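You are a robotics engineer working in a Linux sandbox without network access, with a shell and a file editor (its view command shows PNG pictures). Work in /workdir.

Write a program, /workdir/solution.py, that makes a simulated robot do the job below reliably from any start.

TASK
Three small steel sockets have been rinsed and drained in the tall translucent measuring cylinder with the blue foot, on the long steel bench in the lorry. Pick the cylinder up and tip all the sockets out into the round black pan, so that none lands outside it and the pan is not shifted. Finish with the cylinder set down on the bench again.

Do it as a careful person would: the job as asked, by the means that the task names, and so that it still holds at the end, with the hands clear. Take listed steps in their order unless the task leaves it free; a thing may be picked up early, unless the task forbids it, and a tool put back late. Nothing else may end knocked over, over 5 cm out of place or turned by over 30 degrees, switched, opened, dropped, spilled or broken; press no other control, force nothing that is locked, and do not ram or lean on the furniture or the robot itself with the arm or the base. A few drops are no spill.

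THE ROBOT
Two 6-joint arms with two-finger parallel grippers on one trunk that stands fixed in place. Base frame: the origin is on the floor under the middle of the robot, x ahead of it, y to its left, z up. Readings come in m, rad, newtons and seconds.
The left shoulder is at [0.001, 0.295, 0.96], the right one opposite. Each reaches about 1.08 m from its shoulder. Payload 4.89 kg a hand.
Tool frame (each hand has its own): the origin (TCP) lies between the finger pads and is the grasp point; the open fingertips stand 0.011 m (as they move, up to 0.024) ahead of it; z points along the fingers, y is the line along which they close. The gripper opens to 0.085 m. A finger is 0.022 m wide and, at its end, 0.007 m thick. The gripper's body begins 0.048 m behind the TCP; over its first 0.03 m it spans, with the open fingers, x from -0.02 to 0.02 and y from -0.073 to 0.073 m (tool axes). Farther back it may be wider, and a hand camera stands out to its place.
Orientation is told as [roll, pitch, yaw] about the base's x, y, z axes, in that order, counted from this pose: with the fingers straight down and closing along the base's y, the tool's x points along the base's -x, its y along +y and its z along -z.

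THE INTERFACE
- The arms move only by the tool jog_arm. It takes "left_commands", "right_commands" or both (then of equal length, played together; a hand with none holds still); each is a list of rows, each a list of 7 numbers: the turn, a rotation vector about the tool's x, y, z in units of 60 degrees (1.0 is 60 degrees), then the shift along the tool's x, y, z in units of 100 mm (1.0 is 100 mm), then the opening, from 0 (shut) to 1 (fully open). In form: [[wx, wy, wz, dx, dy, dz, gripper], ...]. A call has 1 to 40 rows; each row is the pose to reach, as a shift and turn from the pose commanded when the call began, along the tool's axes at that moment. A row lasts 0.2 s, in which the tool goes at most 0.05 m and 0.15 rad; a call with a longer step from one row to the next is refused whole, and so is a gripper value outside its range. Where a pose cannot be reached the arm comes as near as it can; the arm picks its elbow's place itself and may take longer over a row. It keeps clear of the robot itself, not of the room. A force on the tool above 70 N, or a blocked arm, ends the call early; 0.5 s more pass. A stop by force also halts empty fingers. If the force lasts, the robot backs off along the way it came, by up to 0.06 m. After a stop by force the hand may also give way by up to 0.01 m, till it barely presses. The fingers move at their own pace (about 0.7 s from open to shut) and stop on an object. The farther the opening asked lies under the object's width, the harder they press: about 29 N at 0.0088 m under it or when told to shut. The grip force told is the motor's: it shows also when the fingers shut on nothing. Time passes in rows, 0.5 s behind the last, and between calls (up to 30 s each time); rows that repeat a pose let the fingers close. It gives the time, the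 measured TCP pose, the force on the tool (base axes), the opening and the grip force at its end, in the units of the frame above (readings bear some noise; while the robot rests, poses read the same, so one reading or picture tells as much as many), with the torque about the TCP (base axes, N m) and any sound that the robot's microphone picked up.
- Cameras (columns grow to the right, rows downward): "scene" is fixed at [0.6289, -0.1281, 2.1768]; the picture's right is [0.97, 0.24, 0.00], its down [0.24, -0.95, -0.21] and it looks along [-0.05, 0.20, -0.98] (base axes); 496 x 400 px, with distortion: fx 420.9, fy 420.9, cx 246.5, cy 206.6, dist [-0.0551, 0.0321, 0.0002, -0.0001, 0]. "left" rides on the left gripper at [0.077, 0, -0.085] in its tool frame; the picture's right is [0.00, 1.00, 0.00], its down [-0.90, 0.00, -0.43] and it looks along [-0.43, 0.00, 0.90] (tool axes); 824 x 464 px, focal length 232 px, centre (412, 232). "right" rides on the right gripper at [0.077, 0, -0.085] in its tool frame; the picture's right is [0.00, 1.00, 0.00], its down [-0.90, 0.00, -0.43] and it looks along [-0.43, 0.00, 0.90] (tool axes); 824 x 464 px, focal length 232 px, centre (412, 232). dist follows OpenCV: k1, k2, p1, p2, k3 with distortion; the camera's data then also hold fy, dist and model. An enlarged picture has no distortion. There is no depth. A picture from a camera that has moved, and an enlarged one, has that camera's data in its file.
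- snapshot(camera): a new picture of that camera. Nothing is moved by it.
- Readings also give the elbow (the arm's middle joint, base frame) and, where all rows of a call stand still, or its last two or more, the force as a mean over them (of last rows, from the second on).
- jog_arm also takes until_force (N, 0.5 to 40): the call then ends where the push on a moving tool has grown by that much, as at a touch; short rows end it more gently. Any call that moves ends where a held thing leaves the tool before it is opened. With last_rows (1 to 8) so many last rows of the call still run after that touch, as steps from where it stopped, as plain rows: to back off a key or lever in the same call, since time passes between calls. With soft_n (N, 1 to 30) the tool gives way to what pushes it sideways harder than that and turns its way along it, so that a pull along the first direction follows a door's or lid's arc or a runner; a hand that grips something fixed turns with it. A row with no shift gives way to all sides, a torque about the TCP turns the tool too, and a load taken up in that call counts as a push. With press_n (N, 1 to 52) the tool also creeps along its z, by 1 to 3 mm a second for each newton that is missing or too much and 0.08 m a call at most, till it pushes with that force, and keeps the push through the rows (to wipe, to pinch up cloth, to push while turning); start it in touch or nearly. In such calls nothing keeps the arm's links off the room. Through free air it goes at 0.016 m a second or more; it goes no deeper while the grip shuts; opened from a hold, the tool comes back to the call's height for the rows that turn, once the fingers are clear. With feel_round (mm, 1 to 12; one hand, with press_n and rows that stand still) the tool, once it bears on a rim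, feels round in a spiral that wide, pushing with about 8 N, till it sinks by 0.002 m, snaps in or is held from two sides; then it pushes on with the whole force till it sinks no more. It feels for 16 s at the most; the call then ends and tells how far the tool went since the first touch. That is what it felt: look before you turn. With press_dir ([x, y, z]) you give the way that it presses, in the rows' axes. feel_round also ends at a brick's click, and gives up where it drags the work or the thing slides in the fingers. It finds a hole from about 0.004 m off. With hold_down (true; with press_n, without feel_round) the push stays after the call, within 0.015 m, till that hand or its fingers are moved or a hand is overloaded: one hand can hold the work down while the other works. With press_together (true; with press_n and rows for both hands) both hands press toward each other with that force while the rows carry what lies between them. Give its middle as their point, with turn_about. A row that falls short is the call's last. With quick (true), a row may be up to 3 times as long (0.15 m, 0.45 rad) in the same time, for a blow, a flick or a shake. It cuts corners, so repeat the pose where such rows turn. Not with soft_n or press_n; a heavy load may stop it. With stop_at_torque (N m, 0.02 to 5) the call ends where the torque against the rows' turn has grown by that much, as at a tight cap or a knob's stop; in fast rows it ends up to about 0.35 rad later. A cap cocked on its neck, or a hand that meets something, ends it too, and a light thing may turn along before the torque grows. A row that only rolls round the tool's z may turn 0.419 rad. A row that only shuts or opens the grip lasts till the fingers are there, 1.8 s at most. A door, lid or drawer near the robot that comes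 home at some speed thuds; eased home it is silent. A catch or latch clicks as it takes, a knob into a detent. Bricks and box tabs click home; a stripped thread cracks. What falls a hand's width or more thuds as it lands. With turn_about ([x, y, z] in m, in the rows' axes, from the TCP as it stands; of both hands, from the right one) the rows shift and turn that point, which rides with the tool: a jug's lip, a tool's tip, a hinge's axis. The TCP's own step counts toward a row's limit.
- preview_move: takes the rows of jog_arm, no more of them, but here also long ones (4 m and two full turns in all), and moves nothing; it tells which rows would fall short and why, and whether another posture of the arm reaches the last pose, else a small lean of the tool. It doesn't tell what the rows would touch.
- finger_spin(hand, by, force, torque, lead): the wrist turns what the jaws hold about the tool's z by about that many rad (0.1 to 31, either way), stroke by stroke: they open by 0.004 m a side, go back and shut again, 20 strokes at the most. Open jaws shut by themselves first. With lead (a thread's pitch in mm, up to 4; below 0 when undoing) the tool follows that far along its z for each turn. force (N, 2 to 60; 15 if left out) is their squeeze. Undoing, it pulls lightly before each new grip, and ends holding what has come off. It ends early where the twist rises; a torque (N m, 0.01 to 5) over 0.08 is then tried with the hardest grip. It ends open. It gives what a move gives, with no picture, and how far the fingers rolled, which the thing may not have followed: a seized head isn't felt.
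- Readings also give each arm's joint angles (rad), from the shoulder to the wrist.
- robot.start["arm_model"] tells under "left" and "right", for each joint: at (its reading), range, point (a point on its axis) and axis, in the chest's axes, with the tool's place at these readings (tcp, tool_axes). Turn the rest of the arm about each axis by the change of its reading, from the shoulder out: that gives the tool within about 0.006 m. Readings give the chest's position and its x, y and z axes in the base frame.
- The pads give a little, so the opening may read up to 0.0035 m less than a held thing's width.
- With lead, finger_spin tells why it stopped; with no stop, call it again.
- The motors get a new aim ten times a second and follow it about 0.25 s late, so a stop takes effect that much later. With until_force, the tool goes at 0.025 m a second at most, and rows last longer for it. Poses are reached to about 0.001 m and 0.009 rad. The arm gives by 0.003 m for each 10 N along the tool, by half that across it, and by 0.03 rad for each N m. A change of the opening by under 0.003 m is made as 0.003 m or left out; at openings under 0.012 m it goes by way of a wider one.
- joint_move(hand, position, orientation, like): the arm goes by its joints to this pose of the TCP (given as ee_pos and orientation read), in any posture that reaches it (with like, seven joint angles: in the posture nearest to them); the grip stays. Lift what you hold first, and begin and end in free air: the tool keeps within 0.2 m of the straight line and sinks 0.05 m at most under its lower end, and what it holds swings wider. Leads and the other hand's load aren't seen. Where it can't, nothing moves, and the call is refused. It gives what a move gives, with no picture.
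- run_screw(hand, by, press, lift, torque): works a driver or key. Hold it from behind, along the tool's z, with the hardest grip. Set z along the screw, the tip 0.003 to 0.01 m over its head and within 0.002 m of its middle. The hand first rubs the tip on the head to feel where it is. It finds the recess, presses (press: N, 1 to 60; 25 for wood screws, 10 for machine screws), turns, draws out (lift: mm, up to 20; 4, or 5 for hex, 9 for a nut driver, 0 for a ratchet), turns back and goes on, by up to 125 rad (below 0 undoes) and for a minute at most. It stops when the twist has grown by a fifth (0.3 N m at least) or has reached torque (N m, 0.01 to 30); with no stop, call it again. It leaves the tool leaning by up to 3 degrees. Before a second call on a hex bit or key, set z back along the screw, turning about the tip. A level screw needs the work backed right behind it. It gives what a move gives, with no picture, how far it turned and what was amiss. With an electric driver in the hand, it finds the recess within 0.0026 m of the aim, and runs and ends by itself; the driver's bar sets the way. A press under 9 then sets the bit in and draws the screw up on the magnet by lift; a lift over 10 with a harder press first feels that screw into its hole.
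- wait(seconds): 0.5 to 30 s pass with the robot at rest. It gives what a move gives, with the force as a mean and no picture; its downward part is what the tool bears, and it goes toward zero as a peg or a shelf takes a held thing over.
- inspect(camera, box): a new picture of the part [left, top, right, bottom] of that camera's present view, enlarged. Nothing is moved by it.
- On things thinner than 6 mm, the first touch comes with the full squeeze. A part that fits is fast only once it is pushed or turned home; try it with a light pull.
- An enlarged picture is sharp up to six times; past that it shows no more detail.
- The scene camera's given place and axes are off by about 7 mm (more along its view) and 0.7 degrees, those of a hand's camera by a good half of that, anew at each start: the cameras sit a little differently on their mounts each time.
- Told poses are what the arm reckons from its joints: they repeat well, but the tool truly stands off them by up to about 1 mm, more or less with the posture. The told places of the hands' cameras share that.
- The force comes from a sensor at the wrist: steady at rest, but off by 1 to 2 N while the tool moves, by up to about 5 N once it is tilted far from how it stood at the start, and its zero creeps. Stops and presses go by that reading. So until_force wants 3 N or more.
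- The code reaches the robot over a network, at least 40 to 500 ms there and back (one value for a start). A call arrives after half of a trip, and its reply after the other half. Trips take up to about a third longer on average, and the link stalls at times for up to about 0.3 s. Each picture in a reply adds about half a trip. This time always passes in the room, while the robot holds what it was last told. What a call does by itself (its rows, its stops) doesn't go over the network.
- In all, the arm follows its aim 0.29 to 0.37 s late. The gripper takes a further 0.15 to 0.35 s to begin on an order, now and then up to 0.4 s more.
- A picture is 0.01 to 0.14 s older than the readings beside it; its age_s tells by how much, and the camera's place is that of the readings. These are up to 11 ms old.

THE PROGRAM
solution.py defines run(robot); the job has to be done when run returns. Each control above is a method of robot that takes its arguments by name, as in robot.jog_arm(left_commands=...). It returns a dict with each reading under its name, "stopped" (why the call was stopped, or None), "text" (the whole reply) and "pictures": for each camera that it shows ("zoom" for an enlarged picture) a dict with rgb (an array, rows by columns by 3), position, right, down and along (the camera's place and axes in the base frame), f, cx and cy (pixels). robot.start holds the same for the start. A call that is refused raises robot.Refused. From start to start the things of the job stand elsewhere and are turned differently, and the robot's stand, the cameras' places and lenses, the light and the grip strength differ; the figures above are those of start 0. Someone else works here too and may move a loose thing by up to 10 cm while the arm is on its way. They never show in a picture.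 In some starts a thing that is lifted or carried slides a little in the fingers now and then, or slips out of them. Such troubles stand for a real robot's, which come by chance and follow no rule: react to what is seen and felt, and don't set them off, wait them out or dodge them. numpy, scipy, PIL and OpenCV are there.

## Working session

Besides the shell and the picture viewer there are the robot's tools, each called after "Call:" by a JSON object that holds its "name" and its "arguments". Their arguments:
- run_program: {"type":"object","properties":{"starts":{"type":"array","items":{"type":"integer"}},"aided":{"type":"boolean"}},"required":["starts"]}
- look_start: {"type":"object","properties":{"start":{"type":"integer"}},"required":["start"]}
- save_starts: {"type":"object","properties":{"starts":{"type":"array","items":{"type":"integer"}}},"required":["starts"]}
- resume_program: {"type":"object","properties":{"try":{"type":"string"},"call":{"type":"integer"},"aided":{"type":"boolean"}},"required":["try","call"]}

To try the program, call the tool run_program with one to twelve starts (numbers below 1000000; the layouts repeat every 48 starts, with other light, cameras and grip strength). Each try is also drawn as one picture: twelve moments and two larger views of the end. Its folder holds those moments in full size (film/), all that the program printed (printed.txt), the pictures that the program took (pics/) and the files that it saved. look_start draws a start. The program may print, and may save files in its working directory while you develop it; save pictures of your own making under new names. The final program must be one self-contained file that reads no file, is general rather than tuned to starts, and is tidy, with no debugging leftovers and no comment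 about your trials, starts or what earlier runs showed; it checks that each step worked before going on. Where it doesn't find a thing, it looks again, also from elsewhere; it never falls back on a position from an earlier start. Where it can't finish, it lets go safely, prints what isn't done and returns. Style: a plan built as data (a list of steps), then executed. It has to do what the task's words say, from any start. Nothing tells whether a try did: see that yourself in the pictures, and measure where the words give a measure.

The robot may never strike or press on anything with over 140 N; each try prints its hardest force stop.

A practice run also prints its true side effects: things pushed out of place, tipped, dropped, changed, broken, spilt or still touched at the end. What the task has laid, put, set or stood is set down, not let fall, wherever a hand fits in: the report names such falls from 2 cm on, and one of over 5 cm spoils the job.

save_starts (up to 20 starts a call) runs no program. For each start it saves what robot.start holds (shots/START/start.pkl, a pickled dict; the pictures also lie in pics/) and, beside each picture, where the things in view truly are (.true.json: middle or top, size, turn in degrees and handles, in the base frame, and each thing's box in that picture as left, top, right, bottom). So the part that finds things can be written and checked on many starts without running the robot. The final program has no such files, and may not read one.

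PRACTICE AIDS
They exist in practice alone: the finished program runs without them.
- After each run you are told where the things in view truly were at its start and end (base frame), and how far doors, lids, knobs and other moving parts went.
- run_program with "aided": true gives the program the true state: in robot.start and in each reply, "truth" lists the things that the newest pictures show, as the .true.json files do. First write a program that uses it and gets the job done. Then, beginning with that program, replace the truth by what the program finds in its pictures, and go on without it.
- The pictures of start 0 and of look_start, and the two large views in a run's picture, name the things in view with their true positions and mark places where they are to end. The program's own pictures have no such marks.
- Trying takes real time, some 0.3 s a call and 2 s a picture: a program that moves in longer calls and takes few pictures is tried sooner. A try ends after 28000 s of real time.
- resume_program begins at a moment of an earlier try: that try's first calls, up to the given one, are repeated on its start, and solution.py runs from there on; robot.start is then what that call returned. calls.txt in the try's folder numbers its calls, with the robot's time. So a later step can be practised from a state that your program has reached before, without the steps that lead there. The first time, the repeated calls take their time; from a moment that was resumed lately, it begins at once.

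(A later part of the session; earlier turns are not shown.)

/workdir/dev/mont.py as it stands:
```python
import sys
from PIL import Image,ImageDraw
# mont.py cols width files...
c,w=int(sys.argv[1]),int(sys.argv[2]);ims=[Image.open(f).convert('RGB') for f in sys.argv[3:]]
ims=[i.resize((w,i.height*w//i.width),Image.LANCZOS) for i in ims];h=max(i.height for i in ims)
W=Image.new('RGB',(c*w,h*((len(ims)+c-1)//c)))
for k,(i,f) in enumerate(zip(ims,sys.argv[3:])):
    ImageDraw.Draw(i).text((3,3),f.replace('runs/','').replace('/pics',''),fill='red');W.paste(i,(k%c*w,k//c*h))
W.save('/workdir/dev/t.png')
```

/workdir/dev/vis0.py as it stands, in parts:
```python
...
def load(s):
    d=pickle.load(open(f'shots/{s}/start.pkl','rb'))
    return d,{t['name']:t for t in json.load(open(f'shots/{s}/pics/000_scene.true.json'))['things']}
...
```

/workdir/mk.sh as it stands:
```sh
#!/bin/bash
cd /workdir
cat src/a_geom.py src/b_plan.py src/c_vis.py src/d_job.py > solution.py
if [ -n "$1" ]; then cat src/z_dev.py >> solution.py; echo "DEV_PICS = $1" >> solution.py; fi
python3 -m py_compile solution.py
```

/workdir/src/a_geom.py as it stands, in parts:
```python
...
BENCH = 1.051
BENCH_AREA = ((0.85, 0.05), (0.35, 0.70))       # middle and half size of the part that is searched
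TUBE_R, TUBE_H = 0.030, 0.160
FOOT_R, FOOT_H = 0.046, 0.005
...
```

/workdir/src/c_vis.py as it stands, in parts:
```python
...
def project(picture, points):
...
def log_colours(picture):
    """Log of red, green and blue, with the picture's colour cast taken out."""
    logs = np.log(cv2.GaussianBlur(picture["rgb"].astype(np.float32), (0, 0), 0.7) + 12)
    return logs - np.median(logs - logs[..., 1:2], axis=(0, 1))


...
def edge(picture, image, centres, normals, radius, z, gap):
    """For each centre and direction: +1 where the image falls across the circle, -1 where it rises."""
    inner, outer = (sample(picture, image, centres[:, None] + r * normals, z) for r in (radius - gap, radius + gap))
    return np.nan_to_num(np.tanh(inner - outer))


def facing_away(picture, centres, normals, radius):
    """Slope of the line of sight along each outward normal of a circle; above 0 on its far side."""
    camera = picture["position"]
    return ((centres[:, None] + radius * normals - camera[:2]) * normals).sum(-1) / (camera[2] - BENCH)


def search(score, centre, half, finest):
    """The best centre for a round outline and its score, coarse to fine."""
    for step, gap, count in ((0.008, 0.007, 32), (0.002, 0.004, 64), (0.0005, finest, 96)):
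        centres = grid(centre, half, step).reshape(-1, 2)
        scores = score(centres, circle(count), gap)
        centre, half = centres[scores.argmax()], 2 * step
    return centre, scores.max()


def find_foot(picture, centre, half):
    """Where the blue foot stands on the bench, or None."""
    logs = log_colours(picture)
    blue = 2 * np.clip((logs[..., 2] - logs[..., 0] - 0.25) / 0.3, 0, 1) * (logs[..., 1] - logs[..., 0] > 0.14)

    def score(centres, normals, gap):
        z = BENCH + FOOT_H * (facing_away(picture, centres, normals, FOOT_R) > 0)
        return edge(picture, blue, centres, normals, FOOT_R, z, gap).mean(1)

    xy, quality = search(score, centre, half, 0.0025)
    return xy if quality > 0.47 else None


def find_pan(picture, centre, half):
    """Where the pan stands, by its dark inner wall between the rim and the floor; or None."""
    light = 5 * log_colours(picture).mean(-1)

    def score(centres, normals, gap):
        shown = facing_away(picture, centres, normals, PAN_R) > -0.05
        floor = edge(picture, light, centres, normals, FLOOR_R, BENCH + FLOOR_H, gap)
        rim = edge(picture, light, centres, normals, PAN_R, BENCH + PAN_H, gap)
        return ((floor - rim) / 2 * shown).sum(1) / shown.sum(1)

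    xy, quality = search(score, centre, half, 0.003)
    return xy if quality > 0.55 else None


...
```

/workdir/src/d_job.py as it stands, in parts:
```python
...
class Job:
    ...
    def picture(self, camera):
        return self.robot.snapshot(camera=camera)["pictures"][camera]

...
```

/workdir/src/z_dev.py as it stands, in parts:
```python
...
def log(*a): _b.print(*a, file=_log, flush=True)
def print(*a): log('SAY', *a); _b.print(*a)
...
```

Call:
{"name": "run_program", "arguments": {"starts": [1,3,4,7,12,14,21,26], "aided": true}}

```text
start 1: the program crashed; ended at 45 s after 26 calls; force stops 0; side effects: cylinder tipped; cylinder is still touched; picture: runs/009_start1/film.png
truly, at the start (base frame, m): measuring cylinder middle [0.75, -0.084, 1.131], turned 180.0 degrees; drain pan middle [0.795, 0.439, 1.086], turned -172.0 degrees; 6 mm socket middle [0.759, -0.095, 1.069], turned 180.0 degrees; 7 mm socket middle [0.759, -0.073, 1.069], turned 180.0 degrees; 10 mm socket middle [0.737, -0.084, 1.069], turned 180.0 degrees
truly, at the end (base frame, m): measuring cylinder middle [0.794, 0.323, 1.18], turned -164.0 degrees; drain pan middle [0.795, 0.439, 1.086], turned -172.0 degrees; 6 mm socket middle [0.802, 0.27, 1.144], turned -163.0 degrees; 7 mm socket middle [0.789, 0.271, 1.141], turned -164.0 degrees; 10 mm socket middle [0.777, 0.268, 1.15], turned -165.0 degrees; vice jaw middle [0.71, 0.7, 1.132], slid to 0.0 (shut 0.0, open 0.09)
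truly, parts that move: vice handle turns from 0 (shut) to 5400 (open) degrees: 0 at the start, 0 to 0 on the way, 0 at the end; vice jaw slides from 0 (shut) to 90 (open) mm: 0 at the start, 0 to 0 on the way, 0 at the end
Traceback (most recent call last):
  File "solution.py", line 621, in run
    _run(_Spy(robot))
    ~~~~^^^^^^^^^^^^^
  File "solution.py", line 587, in run
    step(*arguments)
    ~~~~^^^^^^^^^^^^
  File "solution.py", line 553, in tip
    self.glide(side, route[:safe + 1], speed=0.08, rate=0.35)
    ~~~~~~~~~~^^^^^^^^^^^^^^^^^^^^^^^^^^^^^^^^^^^^^^^^^^^^^^^
  File "solution.py", line 445, in glide
    self.jog(side, part)
    ~~~~~~~~^^^^^^^^^^^^
  File "solution.py", line 433, in jog
    self.state = self.robot.jog_arm(**{side + "_commands": np.array(rows).tolist()}, **options)
                 ~~~~~~~~~~~~~~~~~~^^^^^^^^^^^^^^^^^^^^^^^^^^^^^^^^^^^^^^^^^^^^^^^^^^^^^^^^^^^^
  File "solution.py", line 610, in f
    s.r.snapshot(camera=h); t = s.r.snapshot(camera='scene'); log('      ', _truth(t))
                                                                            ~~~~~~^^^
  File "solution.py", line 597, in _truth
    return {t['name'].replace('measuring ', '').replace('drain ', '').replace(' mm socket', ''): (t['centre'], t['tilt']) for t in r.get('truth') or []}
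                                                                                                               ~^^^^^^^^
KeyError: 'tilt'

start 3: the program crashed; ended at 25 s after 8 calls; force stops 0; side effects: none; picture: runs/009_start3/film.png
truly, at the start (base frame, m): measuring cylinder middle [0.6, -0.237, 1.131], turned 180.0 degrees; drain pan middle [0.775, 0.225, 1.086], turned -57.0 degrees; 6 mm socket middle [0.609, -0.248, 1.069], turned 180.0 degrees; 7 mm socket middle [0.609, -0.226, 1.069], turned 180.0 degrees; 10 mm socket middle [0.587, -0.237, 1.069], turned 180.0 degrees
truly, at the end (base frame, m): measuring cylinder middle [0.6, -0.237, 1.131], turned 180.0 degrees; drain pan middle [0.775, 0.225, 1.086], turned -57.0 degrees; 6 mm socket middle [0.609, -0.248, 1.069], turned 180.0 degrees; 7 mm socket middle [0.609, -0.226, 1.069], turned 180.0 degrees; 10 mm socket middle [0.587, -0.237, 1.069], turned 180.0 degrees
truly, parts that move: vice jaw slides from 0 (shut) to 90 (open) mm: 0 at the start, 0 to 0 on the way, 0 at the end
Traceback (most recent call last):
  File "solution.py", line 621, in run
    _run(_Spy(robot))
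    ~~~~^^^^^^^^^^^^^
  File "solution.py", line 587, in run
    step(*arguments)
    ~~~~^^^^^^^^^^^^
  File "solution.py", line 530, in pick
    self.glide(side, [shifted(level(xy, BENCH + GRIP_H, heading), back=0.07)])
                              ~~~~~^^^^^^^^^^^^^^^^^^^^^^^^^^^^^
  File "solution.py", line 49, in level
    return Pose(np.array([xy[0], xy[1], z]), turn("z", heading) @ FINGERS_AHEAD)
                          ~~^^^
TypeError: 'NoneType' object is not subscriptable

start 4: the program ran to its end; ended at 78 s after 48 calls; force stops 0; side effects: none; picture: runs/009_start4/film.png
truly, at the start (base frame, m): measuring cylinder middle [0.8, -0.215, 1.131], turned 180.0 degrees; drain pan middle [0.951, 0.14, 1.086], turned -99.0 degrees; 6 mm socket middle [0.809, -0.226, 1.069], turned 180.0 degrees; 7 mm socket middle [0.809, -0.204, 1.069], turned 180.0 degrees; 10 mm socket middle [0.787, -0.215, 1.069], turned 180.0 degrees
truly, at the end (base frame, m): measuring cylinder middle [0.808, -0.22, 1.131], turned 178.0 degrees; drain pan middle [0.951, 0.14, 1.086], turned -99.0 degrees; 6 mm socket middle [1.004, 0.191, 1.062], turned -3.0 degrees; 7 mm socket middle [0.994, 0.212, 1.062], turned 157.0 degrees; 10 mm socket middle [0.96, 0.229, 1.064], turned 177.0 degrees; vice handle middle [0.595, 0.7, 1.084], turned to 0.0 degrees (shut 0.0, open 5400.0); vice jaw middle [0.76, 0.7, 1.132], slid to 0.0 (shut 0.0, open 0.09)
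truly, parts that move: vice handle turns from 0 (shut) to 5400 (open) degrees: 0 at the start, 0 to 0 on the way, 0 at the end; vice jaw slides from 0 (shut) to 90 (open) mm: 0 at the start, 0 to 0 on the way, 0 at the end

start 7: the program ran to its end; ended at 72 s after 48 calls; force stops 0; side effects: none; picture: runs/009_start7/film.png
truly, at the start (base frame, m): measuring cylinder middle [0.8, -0.316, 1.131], turned 180.0 degrees; drain pan middle [0.883, 0.061, 1.086], turned 141.0 degrees; 6 mm socket middle [0.809, -0.327, 1.069], turned 180.0 degrees; 7 mm socket middle [0.809, -0.305, 1.069], turned 180.0 degrees; 10 mm socket middle [0.787, -0.316, 1.069], turned 180.0 degrees
truly, at the end (base frame, m): measuring cylinder middle [0.797, -0.321, 1.131], turned -180.0 degrees; drain pan middle [0.883, 0.061, 1.086], turned 141.0 degrees; 6 mm socket middle [0.865, 0.151, 1.062], turned 111.0 degrees; 7 mm socket middle [0.968, 0.027, 1.062], turned 155.0 degrees; 10 mm socket middle [0.82, 0.13, 1.064], turned 132.0 degrees

start 12: the program ran to its end; ended at 110 s after 72 calls; force stops 0; side effects: none; picture: runs/009_start12/film.png
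truly, at the start (base frame, m): measuring cylinder middle [0.956, -0.201, 1.131], turned 180.0 degrees; drain pan middle [0.986, 0.329, 1.086], turned 164.0 degrees
truly, at the end (base frame, m): measuring cylinder middle [0.922, 0.005, 1.131], turned -169.0 degrees; drain pan middle [0.986, 0.329, 1.086], turned 164.0 degrees; 6 mm socket middle [0.996, 0.419, 1.061], turned 20.0 degrees; 7 mm socket middle [0.969, 0.392, 1.062], turned -63.0 degrees; 10 mm socket middle [0.937, 0.384, 1.064], turned -70.0 degrees

start 14: the program ran to its end; ended at 85 s after 48 calls; force stops 0; side effects: none; picture: runs/009_start14/film.png
truly, at the start (base frame, m): measuring cylinder middle [0.976, -0.201, 1.131], turned 180.0 degrees; drain pan middle [0.828, 0.22, 1.086], turned 63.0 degrees; 7 mm socket middle [0.985, -0.19, 1.069], turned 180.0 degrees; 10 mm socket middle [0.963, -0.201, 1.069], turned 180.0 degrees
truly, at the end (base frame, m): measuring cylinder middle [0.967, -0.212, 1.131], turned -174.0 degrees; drain pan middle [0.827, 0.221, 1.086], turned 63.0 degrees; 7 mm socket middle [0.782, 0.276, 1.062], turned 15.0 degrees; 10 mm socket middle [0.766, 0.245, 1.064], turned 68.0 degrees

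start 21: the program ran to its end; ended at 87 s after 48 calls; force stops 0; side effects: none; picture: runs/009_start21/film.png
truly, at the start (base frame, m): measuring cylinder middle [0.865, -0.151, 1.131], turned 180.0 degrees; drain pan middle [1.006, 0.109, 1.086], turned -24.0 degrees; 6 mm socket middle [0.874, -0.162, 1.069], turned 180.0 degrees; 7 mm socket middle [0.874, -0.14, 1.069], turned 180.0 degrees; 10 mm socket middle [0.852, -0.151, 1.069], turned 180.0 degrees
truly, at the end (base frame, m): measuring cylinder middle [0.878, -0.153, 1.131], turned -178.0 degrees; drain pan middle [1.006, 0.11, 1.086], turned -24.0 degrees; 6 mm socket middle [1.013, 0.173, 1.062], turned 74.0 degrees; 7 mm socket middle [1.073, 0.157, 1.062], turned -108.0 degrees; 10 mm socket middle [1.048, 0.153, 1.064], turned -7.0 degrees

start 26: the program ran to its end; ended at 117 s after 72 calls; force stops 0; side effects: none; picture: runs/009_start26/film.png
truly, at the start (base frame, m): measuring cylinder middle [0.864, -0.201, 1.131], turned -180.0 degrees; drain pan middle [1.024, 0.253, 1.086], turned 94.0 degrees; 6 mm socket middle [0.873, -0.212, 1.069], turned 180.0 degrees; 10 mm socket middle [0.851, -0.201, 1.069], turned -180.0 degrees
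truly, at the end (base frame, m): measuring cylinder middle [0.899, 0.009, 1.131], turned -169.0 degrees; drain pan middle [1.024, 0.253, 1.086], turned 95.0 degrees; 6 mm socket middle [1.055, 0.319, 1.062], turned -102.0 degrees; 7 mm socket middle [1.034, 0.309, 1.062], turned -141.0 degrees; 10 mm socket middle [1.036, 0.335, 1.064], turned -73.0 degrees
```

```bash
cd /workdir; sed -i "s/t\['tilt'\])/t.get('tilt'))/; s/for t in r.get('truth') or \[\]}/for t in r.get('truth') or [] if 'vice' not in t['name']}/" src/z_dev.py; tail -4 runs/009_start3/log.txt | cut -c1-200; for s in 14 21 26; do echo == $s; grep -oE "^[0-9.]+ [a-z_]+|'pan': [^)]*\)|find_pan.*" runs/009_start$s/log.txt | uniq | tail -32| tr '\n' ' '; done; python3 dev/mont.py 4 400 $(ls runs/009_start3/pics/*left.png | tail -1) $(for s in 4 7 12 14 21 26; do ls runs/009_start$s/pics/*zoom.png; done)
```

```text
24.3 jog_arm left [0.5115, -0.132, 1.1335] w 0.0852 0.1 F [-0.8, -6.3, -4.8] [-0.37, -0.58, 0.78] None []
   pic left {'cylinder': ([0.6, -0.237, 1.131], 0), 'pan': ([0.775, 0.225, 1.086], 0), '6': ([0.609, -0.248, 1.069], 0), '7': ([0.609, -0.226, 1.069], 0), '10': ([0.587, -0.237, 1.069], 0)}
    search (array([ 0.6005, -0.236 ]), np.float32(0.46909752))
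    find_foot None
== 14
14.0 joint_move 18.1 jog_arm 22.8 jog_arm 'pan': ([0.828, 0.22, 1.086], 0) 25.0 jog_arm 'pan': ([0.828, 0.22, 1.086], 0) 28.2 jog_arm 30.9 jog_arm 'pan': ([0.828, 0.22, 1.086], 0) 33.8 jog_arm 'pan': ([0.828, 0.22, 1.086], 0) find_pan [0.8255 0.2075] 39.3 jog_arm 'pan': ([0.828, 0.22, 1.086], 0) find_pan [0.825  0.2075] 45.7 jog_arm 'pan': ([0.828, 0.22, 1.086], 0) find_pan [0.825  0.2075] 55.1 jog_arm 'pan': ([0.827, 0.221, 1.086], 0) 57.8 wait 'pan': ([0.827, 0.221, 1.086], 0) 65.1 jog_arm 'pan': ([0.827, 0.221, 1.086], 0) 69.8 jog_arm 'pan': ([0.827, 0.221, 1.086], 0) 73.2 jog_arm 'pan': ([0.827, 0.221, 1.086], 0) 75.9 jog_arm 78.6 jog_arm 83.0 jog_arm find_pan [0.824 0.208] == 21
14.4 joint_move 18.6 jog_arm 24.5 jog_arm 'pan': ([1.006, 0.109, 1.086], 0) 26.7 jog_arm 'pan': ([1.006, 0.109, 1.086], 0) 30.0 jog_arm 32.6 jog_arm 'pan': ([1.006, 0.109, 1.086], 0) 35.6 jog_arm 'pan': ([1.006, 0.109, 1.086], 0) find_pan [1.017 0.104] 39.9 jog_arm 'pan': ([1.006, 0.109, 1.086], 0) find_pan [1.017 0.104] 46.4 jog_arm 'pan': ([1.006, 0.109, 1.086], 0) find_pan [1.017 0.104] 56.0 jog_arm 'pan': ([1.006, 0.11, 1.086], 0) 58.8 wait 'pan': ([1.006, 0.11, 1.086], 0) 66.3 jog_arm 'pan': ([1.006, 0.11, 1.086], 0) 69.5 jog_arm 'pan': ([1.006, 0.11, 1.086], 0) 73.6 jog_arm 'pan': ([1.006, 0.11, 1.086], 0) 76.6 jog_arm 79.3 jog_arm 85.2 jog_arm find_pan [1.0155 0.1045] == 26
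54.9 joint_move 58.9 jog_arm 63.9 jog_arm 'pan': ([1.024, 0.253, 1.086], 0) 65.9 jog_arm 'pan': ([1.024, 0.253, 1.086], 0) 68.8 jog_arm 71.3 jog_arm 'pan': ([1.024, 0.253, 1.086], 0) 73.6 jog_arm 'pan': ([1.024, 0.253, 1.086], 0) find_pan [1.029  0.2555] 76.8 jog_arm 'pan': ([1.024, 0.253, 1.086], 0) find_pan [1.029  0.2555] 82.5 jog_arm 'pan': ([1.024, 0.253, 1.086], 0) find_pan [1.027  0.2515] 91.1 jog_arm 'pan': ([1.024, 0.253, 1.086], 0) 93.0 wait 'pan': ([1.024, 0.253, 1.086], 0) 99.8 jog_arm 'pan': ([1.024, 0.253, 1.086], 0) 102.4 jog_arm 'pan': ([1.024, 0.253, 1.086], 0) 105.8 jog_arm 'pan': ([1.024, 0.253, 1.086], 0) 107.8 jog_arm 110.4 jog_arm 115.4 jog_arm find_pan [1.0285 0.2545] 
```

View /workdir/dev/t.png

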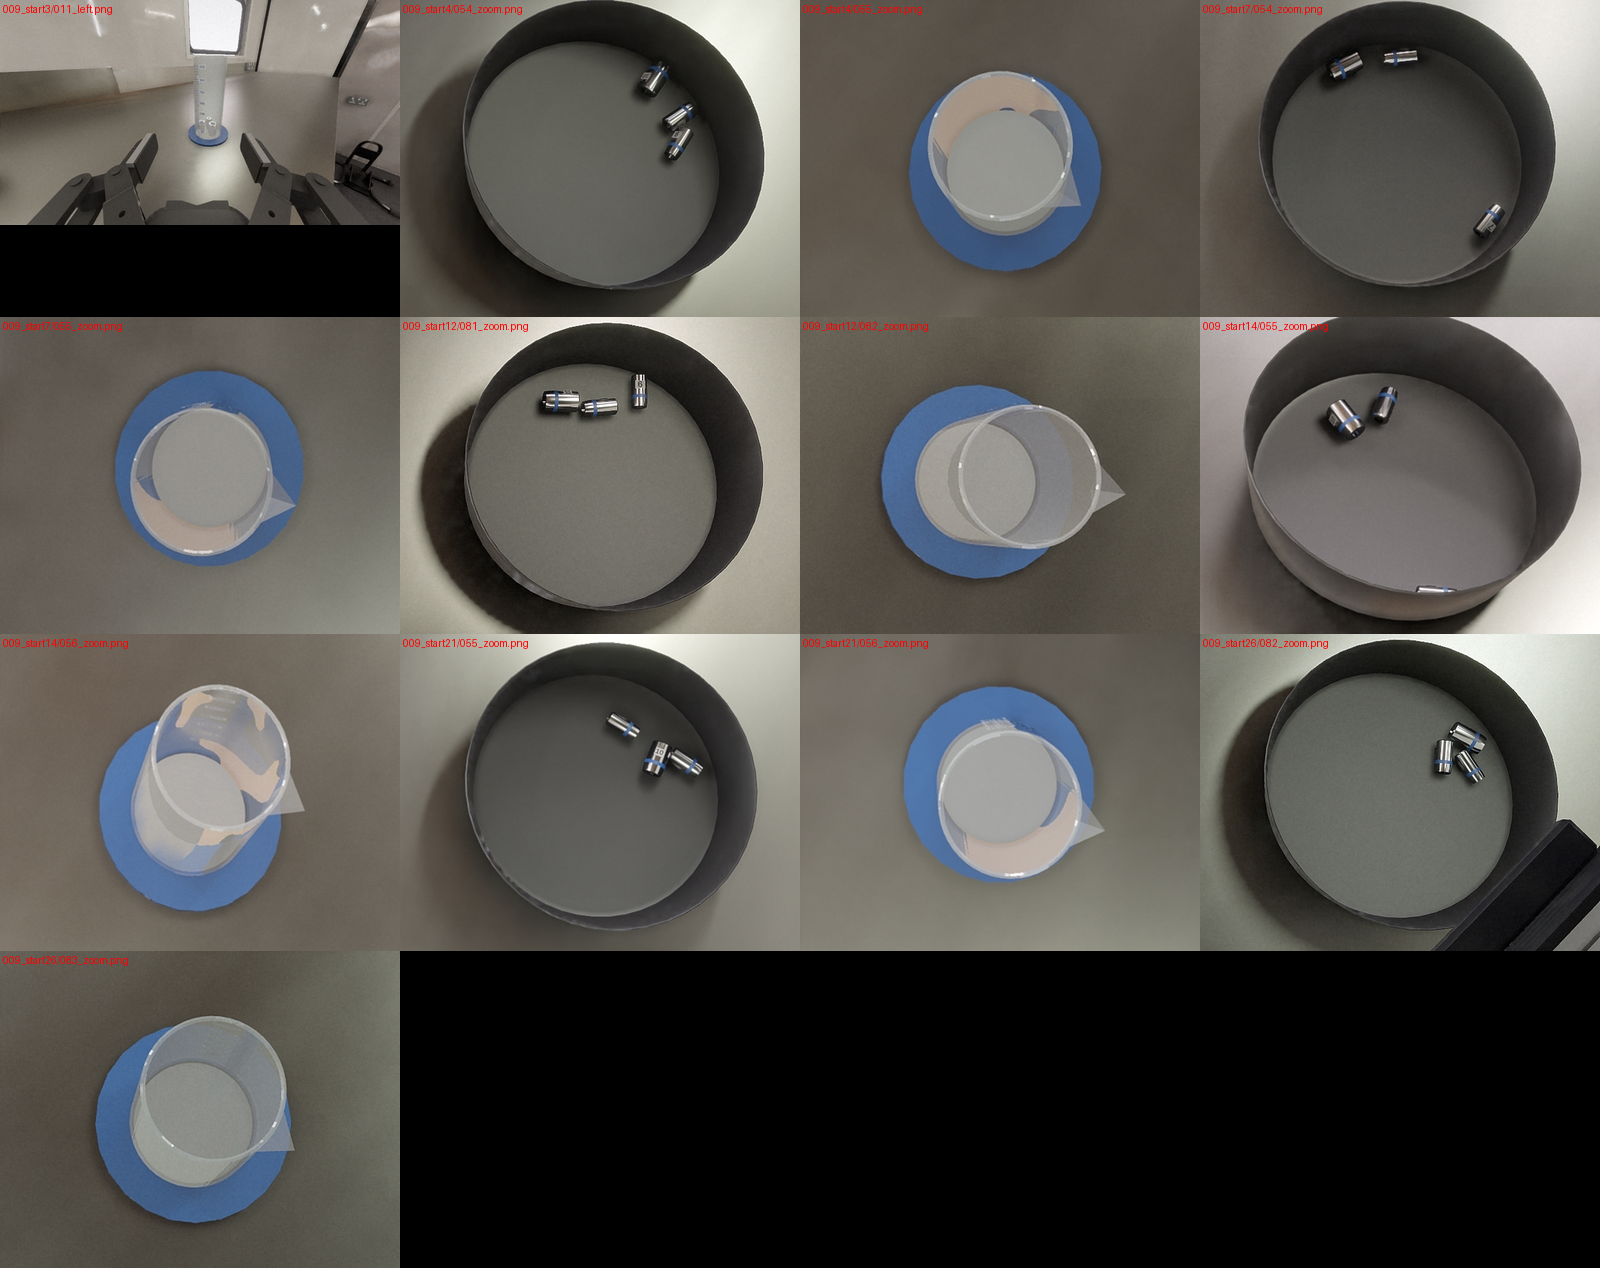

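```bash
cd /workdir; python3 - <<'E'
s=open('src/c_vis.py').read()
a=s.index('def find_foot');b=s.index('def find_pan')
s=s[:a]+'''def find_foot(picture, centre, half):
    """Where the blue foot stands on the bench, or None."""
    logs = log_colours(picture)
    blue = 2 * np.clip((logs[..., 2] - logs[..., 0] - 0.2) / 0.25, 0, 1) * (logs[..., 1] - logs[..., 0] > 0.08)
    camera = picture["position"]

    def score(centres, normals, gap):
        z = BENCH + FOOT_H * (facing_away(picture, centres, normals, FOOT_R) > 0)
        rim = (FOOT_R - gap) * normals
        sight = (camera[:2] - centres[:, None] - rim) * TUBE_H / (camera[2] - BENCH)
        nearest = np.clip(-(rim * sight).sum(-1) / (sight * sight).sum(-1), 0, 1)
        shown = np.linalg.norm(rim + nearest[..., None] * sight, axis=-1) > TUBE_R
        return (edge(picture, blue, centres, normals, FOOT_R, z, gap) * shown).sum(1) / shown.sum(1)

    xy, quality = search(score, centre, half, 0.0025)
    return xy if quality > 0.6 else None


'''+s[b:]
open('src/c_vis.py','w').write(s)
E
cat > dev/lib.py <<'E'
import sys,json,glob,pickle,re
sys.path.insert(0,'/workdir/dev')
from vis0 import load
exec(''.join(open(f'/workdir/src/{n}.py').read() for n in('a_geom','b_plan','c_vis','d_job')))
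from PIL import Image
def pic(f):
    d={k:(np.array(v) if isinstance(v,list) else v) for k,v in json.load(open(f[:-4]+'.json')).items()}
    d['rgb']=np.array(Image.open(f).convert('RGB'));return d
_search=search;Q=[]
def search(*a,**k):
    r=_search(*a,**k);Q.append(r);return r
E
cat > dev/t.py <<'E'
exec(open('dev/lib.py').read())
A=[];B=[];E=[]
for s in range(60):
    d,T=load(s);p=d['pictures']['scene'];c=np.array(T['measuring cylinder']['centre'][:2])
    xy=find_foot(p,*BENCH_AREA);A.append(Q[-1][1]);E.append(xy-c)
    u,v=project(p,np.r_[xy,BENCH]).astype(int);p['rgb']=p['rgb'].copy();p['rgb'][v-30:v+30,u-30:u+30]=120
    find_foot(p,*BENCH_AREA);B.append(Q[-1][1])
print(np.sort(A).round(2)[:8],np.sort(B).round(2)[-8:],np.abs(E).max(0))
for r in sorted(glob.glob('runs/009*')):
    s=int(r.split('start')[1]);c=np.array(load(s)[1]['measuring cylinder']['centre'][:2])
    for f in sorted(glob.glob(r+'/pics/0[01]*_[lr]*.png'))[2:4]:
        p=pic(f);find_foot(p,c,.15);print(f,((Q[-1][0]-c)*1e3).round(1),Q[-1][1].round(2))
E
python3 dev/t.py
```

```text
[0.75 0.77 0.77 0.81 0.81 0.82 0.83 0.83] [0.43 0.43 0.43 0.44 0.44 0.44 0.45 0.45] [0.0275 0.0205]
runs/009_start1/pics/011_left.png [-1.  3.] 0.96
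runs/009_start1/pics/013_left.png [-165.   73.] nan
runs/009_start12/pics/011_right.png [5.5 2. ] 0.95
runs/009_start12/pics/013_right.png [-170.  -36.] nan
runs/009_start14/pics/011_right.png [-1. -1.] 0.94
runs/009_start14/pics/013_right.png [-170.  -40.] nan
runs/009_start21/pics/011_left.png [-170.    92.5] nan
runs/009_start21/pics/013_left.png [-154.5   85. ] nan
runs/009_start26/pics/011_right.png [ 1.5 -1. ] 0.94
runs/009_start26/pics/013_right.png [-170.   -44.5] nan
runs/009_start3/pics/011_left.png [-170.  139.] nan
runs/009_start4/pics/011_left.png [-8.5  0.5] 0.94
runs/009_start4/pics/013_left.png [-167.   77.] nan
runs/009_start7/pics/011_right.png [-7.5  0. ] 0.94
runs/009_start7/pics/013_right.png [-170.   -29.5] nan<string>:371: RuntimeWarning: invalid value encountered in divide
```

```bash
cd /workdir; python3 - <<'E'
s=open('src/c_vis.py').read()
s=s.replace('''def search(score''','''def mean_over(shown, values):
    return (values * shown).sum(1) / np.maximum(shown.sum(1), 0.45 * shown.shape[1])


def search(score''')
s=s.replace("return (edge(picture, blue, centres, normals, FOOT_R, z, gap) * shown).sum(1) / shown.sum(1)","return mean_over(shown, edge(picture, blue, centres, normals, FOOT_R, z, gap))")
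s=s.replace("return ((floor - rim) / 2 * shown).sum(1) / shown.sum(1)","return mean_over(shown, (floor - rim) / 2)")
open('src/c_vis.py','w').write(s)
E
python3 dev/t.py | cut -c6- | tr '\n' ';'; ./mk.sh 1
```

```text
 0.77 0.77 0.81 0.81 0.82 0.83 0.83] [0.43 0.43 0.43 0.44 0.44 0.44 0.45 0.45] [0.0275 0.0205];009_start1/pics/011_left.png [-1.  3.] 0.96;009_start1/pics/013_left.png [-1.   3.5] 0.96;009_start12/pics/011_right.png [5.5 2. ] 0.95;009_start12/pics/013_right.png [4.5 1. ] 0.96;009_start14/pics/011_right.png [-1. -1.] 0.94;009_start14/pics/013_right.png [-2.5 -0.5] 0.96;009_start21/pics/011_left.png [1.  1.5] 0.95;009_start21/pics/013_left.png [1.  1.5] 0.95;009_start26/pics/011_right.png [ 1.5 -1. ] 0.94;009_start26/pics/013_right.png [ 3. -1.] 0.96;009_start3/pics/011_left.png [0.  1.5] 0.91;009_start4/pics/011_left.png [-8.5  0.5] 0.94;009_start4/pics/013_left.png [-9.   0.5] 0.95;009_start7/pics/011_right.png [-7.5  0. ] 0.94;009_start7/pics/013_right.png [-6.5  0. ] 0.96;
```

Call:
{"name": "run_program", "arguments": {"starts": [101,102,105,106,107,109,111,112,113,116], "aided": true}}

```text
start 101: the program ran to its end; ended at 86 s after 48 calls; force stops 0; side effects: none; picture: runs/010_start101/film.png
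truly, at the start (base frame, m): measuring cylinder middle [0.8, -0.153, 1.131], turned 180.0 degrees; drain pan middle [0.734, 0.237, 1.086], turned 27.0 degrees; 6 mm socket middle [0.809, -0.164, 1.069], turned 180.0 degrees; 7 mm socket middle [0.809, -0.142, 1.069], turned 180.0 degrees; 10 mm socket middle [0.787, -0.153, 1.069], turned 180.0 degrees
truly, at the end (base frame, m): measuring cylinder middle [0.804, -0.166, 1.131], turned 177.0 degrees; drain pan middle [0.734, 0.237, 1.086], turned 27.0 degrees; 6 mm socket middle [0.773, 0.308, 1.061], turned 150.0 degrees; 7 mm socket middle [0.754, 0.309, 1.062], turned 167.0 degrees; 10 mm socket middle [0.69, 0.298, 1.064], turned -155.0 degrees; vice handle middle [0.595, 0.7, 1.084], turned to 0.0 degrees (shut 0.0, open 5400.0); vice jaw middle [0.76, 0.7, 1.132], slid to 0.0 (shut 0.0, open 0.09)
truly, parts that move: vice handle turns from 0 (shut) to 5400 (open) degrees: 0 at the start, 0 to 0 on the way, 0 at the end; vice jaw slides from 0 (shut) to 90 (open) mm: 0 at the start, 0 to 0 on the way, 0 at the end

start 102: the program ran to its end; ended at 80 s after 48 calls; force stops 0; side effects: none; picture: runs/010_start102/film.png
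truly, at the start (base frame, m): measuring cylinder middle [0.8, -0.195, 1.131], turned 180.0 degrees; drain pan middle [0.876, 0.34, 1.086], turned 160.0 degrees; 6 mm socket middle [0.809, -0.206, 1.069], turned 180.0 degrees; 7 mm socket middle [0.809, -0.184, 1.069], turned 180.0 degrees; 10 mm socket middle [0.787, -0.195, 1.069], turned 180.0 degrees
truly, at the end (base frame, m): measuring cylinder middle [0.812, -0.202, 1.131], turned 180.0 degrees; drain pan middle [0.876, 0.34, 1.086], turned 160.0 degrees; 6 mm socket middle [0.869, 0.427, 1.061], turned 40.0 degrees; 7 mm socket middle [0.926, 0.408, 1.062], turned -171.0 degrees; 10 mm socket middle [0.846, 0.425, 1.064], turned 70.0 degrees; vice handle middle [0.595, 0.7, 1.084], turned to 0.0 degrees (shut 0.0, open 5400.0); vice jaw middle [0.76, 0.7, 1.132], slid to 0.0 (shut 0.0, open 0.09)
truly, parts that move: vice handle turns from 0 (shut) to 5400 (open) degrees: 0 at the start, 0 to 0 on the way, 0 at the end; vice jaw slides from 0 (shut) to 90 (open) mm: 0 at the start, 0 to 0 on the way, 0 at the end

start 105: the program ran to its end; ended at 78 s after 48 calls; force stops 0; side effects: none; picture: runs/010_start105/film.png
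truly, at the start (base frame, m): measuring cylinder middle [0.8, -0.254, 1.131], turned -180.0 degrees; drain pan middle [0.894, 0.127, 1.086], turned 15.0 degrees; 6 mm socket middle [0.809, -0.265, 1.069], turned 180.0 degrees; 7 mm socket middle [0.809, -0.243, 1.069], turned -180.0 degrees; 10 mm socket middle [0.787, -0.254, 1.069], turned -180.0 degrees
truly, at the end (base frame, m): measuring cylinder middle [0.813, -0.252, 1.131], turned -178.0 degrees; drain pan middle [0.893, 0.128, 1.086], turned 15.0 degrees; 6 mm socket middle [0.821, 0.144, 1.062], turned -102.0 degrees; 7 mm socket middle [0.887, 0.216, 1.062], turned 143.0 degrees; 10 mm socket middle [0.872, 0.191, 1.064], turned -169.0 degrees

start 106: the program ran to its end; ended at 111 s after 72 calls; force stops 0; side effects: none; picture: runs/010_start106/film.png
truly, at the start (base frame, m): measuring cylinder middle [0.958, -0.151, 1.131], turned 180.0 degrees; drain pan middle [0.93, 0.21, 1.086], turned -7.0 degrees; 6 mm socket middle [0.967, -0.162, 1.069], turned 180.0 degrees; 10 mm socket middle [0.945, -0.151, 1.069], turned 180.0 degrees
truly, at the end (base frame, m): measuring cylinder middle [0.91, -0.037, 1.131], turned -171.0 degrees; drain pan middle [0.93, 0.211, 1.086], turned -7.0 degrees; 6 mm socket middle [0.98, 0.289, 1.061], turned -144.0 degrees; 7 mm socket middle [0.943, 0.289, 1.062], turned 155.0 degrees; 10 mm socket middle [0.877, 0.232, 1.064], turned 58.0 degrees

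start 107: the program ran to its end; ended at 80 s after 48 calls; force stops 0; side effects: none; picture: runs/010_start107/film.png
truly, at the start (base frame, m): measuring cylinder middle [0.8, -0.025, 1.131], turned -180.0 degrees; drain pan middle [0.729, 0.425, 1.086], turned 157.0 degrees; 6 mm socket middle [0.809, -0.036, 1.069], turned 180.0 degrees; 7 mm socket middle [0.809, -0.014, 1.069], turned -180.0 degrees; 10 mm socket middle [0.787, -0.025, 1.069], turned 180.0 degrees
truly, at the end (base frame, m): measuring cylinder middle [0.808, -0.018, 1.131], turned 179.0 degrees; drain pan middle [0.729, 0.426, 1.086], turned 157.0 degrees; 6 mm socket middle [0.76, 0.503, 1.062], turned 2.0 degrees; 7 mm socket middle [0.742, 0.506, 1.062], turned 0.0 degrees; 10 mm socket middle [0.642, 0.439, 1.064], turned 44.0 degrees
truly, parts that move: vice jaw slides from 0 (shut) to 90 (open) mm: 0 at the start, 0 to 0 on the way, 0 at the end

start 109: the program ran to its end; ended at 87 s after 48 calls; force stops 0; side effects: none; picture: runs/010_start109/film.png
truly, at the start (base frame, m): measuring cylinder middle [0.8, -0.235, 1.131], turned 180.0 degrees; drain pan middle [0.917, -0.007, 1.086], turned -49.0 degrees; 6 mm socket middle [0.809, -0.246, 1.069], turned 180.0 degrees; 7 mm socket middle [0.809, -0.224, 1.069], turned 180.0 degrees; 10 mm socket middle [0.787, -0.235, 1.069], turned 180.0 degrees
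truly, at the end (base frame, m): measuring cylinder middle [0.811, -0.251, 1.131], turned -178.0 degrees; drain pan middle [0.917, -0.007, 1.086], turned -49.0 degrees; 6 mm socket middle [0.938, -0.007, 1.062], turned 96.0 degrees; 7 mm socket middle [0.967, 0.063, 1.062], turned -177.0 degrees; 10 mm socket middle [0.891, 0.049, 1.064], turned -106.0 degrees

start 111: the program ran to its end; ended at 96 s after 48 calls; force stops 0; side effects: none; picture: runs/010_start111/film.png
truly, at the start (base frame, m): measuring cylinder middle [0.706, -0.251, 1.131], turned 180.0 degrees; drain pan middle [0.943, 0.067, 1.086], turned -44.0 degrees; 6 mm socket middle [0.715, -0.262, 1.069], turned 180.0 degrees; 10 mm socket middle [0.693, -0.251, 1.069], turned 180.0 degrees
truly, at the end (base frame, m): measuring cylinder middle [0.695, -0.273, 1.131], turned -179.0 degrees; drain pan middle [0.943, 0.067, 1.086], turned -44.0 degrees; 6 mm socket middle [1.003, 0.116, 1.062], turned -24.0 degrees; 7 mm socket middle [0.986, 0.146, 1.062], turned 81.0 degrees; 10 mm socket middle [0.939, 0.135, 1.064], turned -177.0 degrees; vice handle middle [0.595, 0.7, 1.084], turned to 0.0 degrees (shut 0.0, open 5400.0); vice jaw middle [0.76, 0.7, 1.132], slid to 0.0 (shut 0.0, open 0.09)
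truly, parts that move: vice handle turns from 0 (shut) to 5400 (open) degrees: 0 at the start, 0 to 0 on the way, 0 at the end; vice jaw slides from 0 (shut) to 90 (open) mm: 0 at the start, 0 to 0 on the way, 0 at the end

start 112: the program ran to its end; ended at 75 s after 48 calls; force stops 0; side effects: none; picture: runs/010_start112/film.png
truly, at the start (base frame, m): measuring cylinder middle [0.75, -0.331, 1.131], turned -180.0 degrees; drain pan middle [0.727, 0.113, 1.086], turned -36.0 degrees; 6 mm socket middle [0.759, -0.342, 1.069], turned 180.0 degrees; 10 mm socket middle [0.737, -0.331, 1.069], turned -180.0 degrees
truly, at the end (base frame, m): measuring cylinder middle [0.74, -0.34, 1.131], turned 179.0 degrees; drain pan middle [0.727, 0.114, 1.086], turned -36.0 degrees; 6 mm socket middle [0.722, 0.174, 1.061], turned -111.0 degrees; 7 mm socket middle [0.707, 0.153, 1.062], turned 119.0 degrees; 10 mm socket middle [0.679, 0.163, 1.064], turned -96.0 degrees

start 113: the program ran to its end; ended at 85 s after 48 calls; force stops 0; side effects: none; picture: runs/010_start113/film.png
truly, at the start (base frame, m): measuring cylinder middle [0.853, -0.201, 1.131], turned 180.0 degrees; drain pan middle [0.762, 0.257, 1.086], turned -127.0 degrees; 6 mm socket middle [0.862, -0.212, 1.069], turned 180.0 degrees; 10 mm socket middle [0.84, -0.201, 1.069], turned 180.0 degrees
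truly, at the end (base frame, m): measuring cylinder middle [0.859, -0.213, 1.131], turned 179.0 degrees; drain pan middle [0.761, 0.258, 1.086], turned -127.0 degrees; 6 mm socket middle [0.669, 0.286, 1.061], turned 164.0 degrees; 7 mm socket middle [0.708, 0.318, 1.062], turned -11.0 degrees; 10 mm socket middle [0.739, 0.338, 1.064], turned -158.0 degrees

start 116: the program ran to its end; ended at 72 s after 48 calls; force stops 0; side effects: none; picture: runs/010_start116/film.png
truly, at the start (base frame, m): measuring cylinder middle [0.8, 0.004, 1.131], turned 180.0 degrees; drain pan middle [0.824, 0.475, 1.086], turned 114.0 degrees; 6 mm socket middle [0.809, -0.007, 1.069], turned 180.0 degrees; 7 mm socket middle [0.809, 0.015, 1.069], turned 180.0 degrees; 10 mm socket middle [0.787, 0.004, 1.069], turned 180.0 degrees
truly, at the end (base frame, m): measuring cylinder middle [0.789, 0.01, 1.131], turned -176.0 degrees; drain pan middle [0.824, 0.476, 1.086], turned 114.0 degrees; 6 mm socket middle [0.802, 0.517, 1.061], turned -131.0 degrees; 7 mm socket middle [0.778, 0.512, 1.062], turned 134.0 degrees; 10 mm socket middle [0.76, 0.523, 1.064], turned 126.0 degrees
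truly, parts that move: vice jaw slides from 0 (shut) to 90 (open) mm: 0 at the start, 0 to 0 on the way, 0 at the end
```

```bash
cd /workdir; cat > dev/slide.py <<'E'
import sys,glob,re,numpy as np
for r in sorted(sum((glob.glob(f'runs/{a}*') for a in sys.argv[1:]),[])):
    try:L=open(r+'/log.txt').read().split('\n')
    except: continue
    o=[];z=[];q=[];say=[]
    for a,b in zip(L,L[1:]):
        m=re.match(r'([\d.]+) (jog_arm|wait) \w+ (\[.*?\]) w ([\d.]+)',a)
        if m and b.strip().startswith("{'cyl"):
            c=eval(b)['cylinder'];o.append(int(np.linalg.norm(np.array(c[0])-eval(m[3]))*1e3))
        if m and 'stopped' in a: z.append(eval(m[3])[2])
        if 'search' in a:q.append(float(re.findall(r'float\d+\(([-\d.e]+)',a)[-1]))
        if a.startswith(('SAY','REFUSED')):say.append(a[:150])
    print(r[5:],o,z,'minq',round(min(q),2),*say)
E
python3 dev/slide.py 009 010
```

```text
009_start1 [4, 4, 3] [] minq 0.62
009_start12 [4, 4, 5, 5, 2, 2, 2, 1, 1, 1, 3, 2, 2] [1.1333, 1.133] minq 0.52
009_start14 [2, 2, 2, 1, 2, 1, 9, 12, 13] [1.1449] minq 0.6
009_start21 [3, 3, 3, 3, 2, 2, 4, 4, 3] [1.1339] minq 0.63
009_start26 [3, 3, 3, 3, 2, 3, 2, 2, 3, 3, 2, 2, 3] [1.1338, 1.1336] minq 0.58
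009_start3 [] [] minq 0.47
009_start4 [9, 9, 9, 9, 9, 9, 9, 9, 9] [1.1332] minq 0.61
009_start7 [5, 6, 5, 6, 5, 5, 6, 6, 5] [1.1331] minq 0.64
010_start101 [16, 15, 16, 15, 16, 16, 15, 18, 18] [1.1332] minq 0.75
010_start102 [3, 2, 2, 2, 3, 3, 3, 3, 2] [1.1329] minq 0.9
010_start105 [4, 4, 4, 4, 4, 4, 4, 4, 4] [1.1331] minq 0.85
010_start106 [2, 2, 3, 2, 2, 3, 2, 2, 3, 3, 2, 2, 2] [1.1331, 1.1334] minq 0.67
010_start107 [4, 4, 4, 4, 4, 4, 5, 4, 5] [1.1332] minq 0.9
010_start109 [4, 4, 4, 4, 5, 5, 5, 5, 5] [1.1334] minq 0.67
010_start111 [6, 6, 6, 6, 5, 5, 6, 6, 6] [1.1329] minq 0.82
010_start112 [2, 2, 2, 2, 2, 2, 2, 2, 2] [1.1333] minq 0.83
010_start113 [4, 3, 4, 5, 4, 4, 5, 4, 5] [1.1341] minq 0.87
010_start116 [3, 3, 43, 41, 42, 42, 40, 40, 40] [1.1709] minq 0.87
```

```bash
cd /workdir; for r in 009_start14 010_start116; do echo $r; grep -A1 -E "w 0.0[0-7]" runs/$r/log.txt | grep -v '^--' | sed "s/, 'pan.*//; s/stopped in row.*/STOP/" | paste - - | cut -c1-170; done; grep -E "find_foot|w 0.05" runs/010_start101/log.txt | head -6 | cut -c1-100; P=runs/010_start116/pics; python3 dev/mont.py 3 520 $(ls $P/*left.png | tail -8 | head -6) $(ls runs/010_start101/pics/*left.png | sed -n 2,4p)
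```

```text
009_start14
30.9 jog_arm right [0.9745, -0.2024, 1.1326] w 0.0592 42.2 F [-2.5, -0.3, 0.3] [-0.05, -0.03, -0.07] None []	       {'cylinder': ([0.976, -0.201, 1.131], 0)
33.8 jog_arm right [0.9746, -0.2021, 1.1727] w 0.0592 42.2 F [-1.9, 0.1, -2.8] [0.02, -0.24, -0.07] None []	       {'cylinder': ([0.976, -0.201, 1.171], 0)
39.3 jog_arm right [0.8674, 0.0161, 1.1726] w 0.0592 42.8 F [-2.0, 0.2, -2.9] [0.08, -0.25, -0.19] None []	       {'cylinder': ([0.868, 0.018, 1.171], 0)
45.7 jog_arm right [0.8324, 0.0926, 1.1956] w 0.0592 42.5 F [-2.0, -0.3, -2.8] [0.16, -0.21, -0.11] None []	       {'cylinder': ([0.834, 0.093, 1.195], 70)
55.1 jog_arm right [0.8114, 0.1368, 1.2179] w 0.0584 39.4 F [-1.9, -0.2, -2.2] [0.1, -0.26, -0.16] None ['heard: thud, thud']	       {'cylinder': ([0.812, 0.137, 1.22], 1
57.8 wait right [0.8114, 0.1368, 1.2187] w 0.0584 39.8 F [-2.0, -0.1, -2.1] [0.09, -0.25, -0.14] None []	       {'cylinder': ([0.812, 0.137, 1.22], 130)
65.1 jog_arm right [0.8669, 0.0157, 1.1725] w 0.0581 38.9 F [-1.7, -0.1, -2.3] [0.1, -0.27, -0.13] None []	       {'cylinder': ([0.863, 0.015, 1.164], 3)
69.8 jog_arm right [0.9704, -0.2128, 1.1735] w 0.0581 38.6 F [-2.0, 0.1, -1.5] [0.0, -0.16, -0.09] None []	       {'cylinder': ([0.965, -0.212, 1.162], 3)
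73.2 jog_arm right [0.9696, -0.213, 1.1449] w 0.0581 38.8 F [-1.4, -0.4, 0.6] [-0.01, -0.01, 0.01] STOP	       {'cylinder': ([0.964, -0.212, 1.133], 3)
010_start116
28.9 jog_arm left [0.7987, 0.006, 1.1328] w 0.0587 25.9 F [-5.7, 2.3, -1.3] [-0.22, -0.26, -0.04] None []	       {'cylinder': ([0.801, 0.005, 1.131], 0)
30.9 jog_arm left [0.7984, 0.0061, 1.1724] w 0.0587 26.8 F [-5.5, 2.4, -3.7] [-0.26, -0.38, -0.05] None []	       {'cylinder': ([0.801, 0.006, 1.17], 0)
35.9 jog_arm left [0.8312, 0.2785, 1.1739] w 0.0583 26.8 F [-6.2, 2.1, 0.9] [-0.11, -0.08, -0.43] None []	       {'cylinder': ([0.836, 0.279, 1.131], 0)
41.3 jog_arm left [0.8244, 0.3633, 1.1812] w 0.0583 27.2 F [-5.0, 1.4, -0.5] [-0.04, -0.19, -0.28] None []	       {'cylinder': ([0.83, 0.325, 1.165], 70)
49.8 jog_arm left [0.8454, 0.4145, 1.1871] w 0.0583 26.5 F [-4.4, 1.9, -0.6] [-0.15, -0.27, -0.31] None ['heard: thud']	       {'cylinder': ([0.863, 0.383, 1.21], 126)
51.5 wait left [0.8454, 0.4145, 1.187] w 0.0583 26.3 F [-4.3, 1.8, -0.4] [-0.14, -0.25, -0.29] None []	       {'cylinder': ([0.863, 0.383, 1.21], 126)
57.9 jog_arm left [0.8311, 0.2782, 1.174] w 0.0583 26.6 F [-5.9, 1.6, 2.9] [-0.18, 0.02, -0.44] None []	       {'cylinder': ([0.838, 0.278, 1.134], 3)
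61.9 jog_arm left [0.7833, 0.0123, 1.1723] w 0.0583 26.4 F [-5.4, 4.4, 3.3] [-0.09, -0.14, -0.14] None []	       {'cylinder': ([0.788, 0.011, 1.132], 1)
63.2 jog_arm left [0.785, 0.0112, 1.1709] w 0.0583 26.8 F [-5.1, 2.9, 0.3] [-0.1, -0.45, -0.09] STOP	       {'cylinder': ([0.789, 0.01, 1.131], 0)
    find_foot [ 0.789 -0.157]
    find_foot [ 0.787 -0.143]
    find_foot [ 0.7875 -0.1435]
    find_foot [ 0.789 -0.157]
32.4 jog_arm left [0.7876, -0.1434, 1.1331] w 0.0593 26.7 F [1.7, -0.5, 1.9] [0.13, 0.23, -0.11] Non
35.0 jog_arm left [0.7878, -0.1434, 1.1725] w 0.0593 26.6 F [1.5, -0.2, 0.2] [0.18, 0.23, -0.15] Non
```

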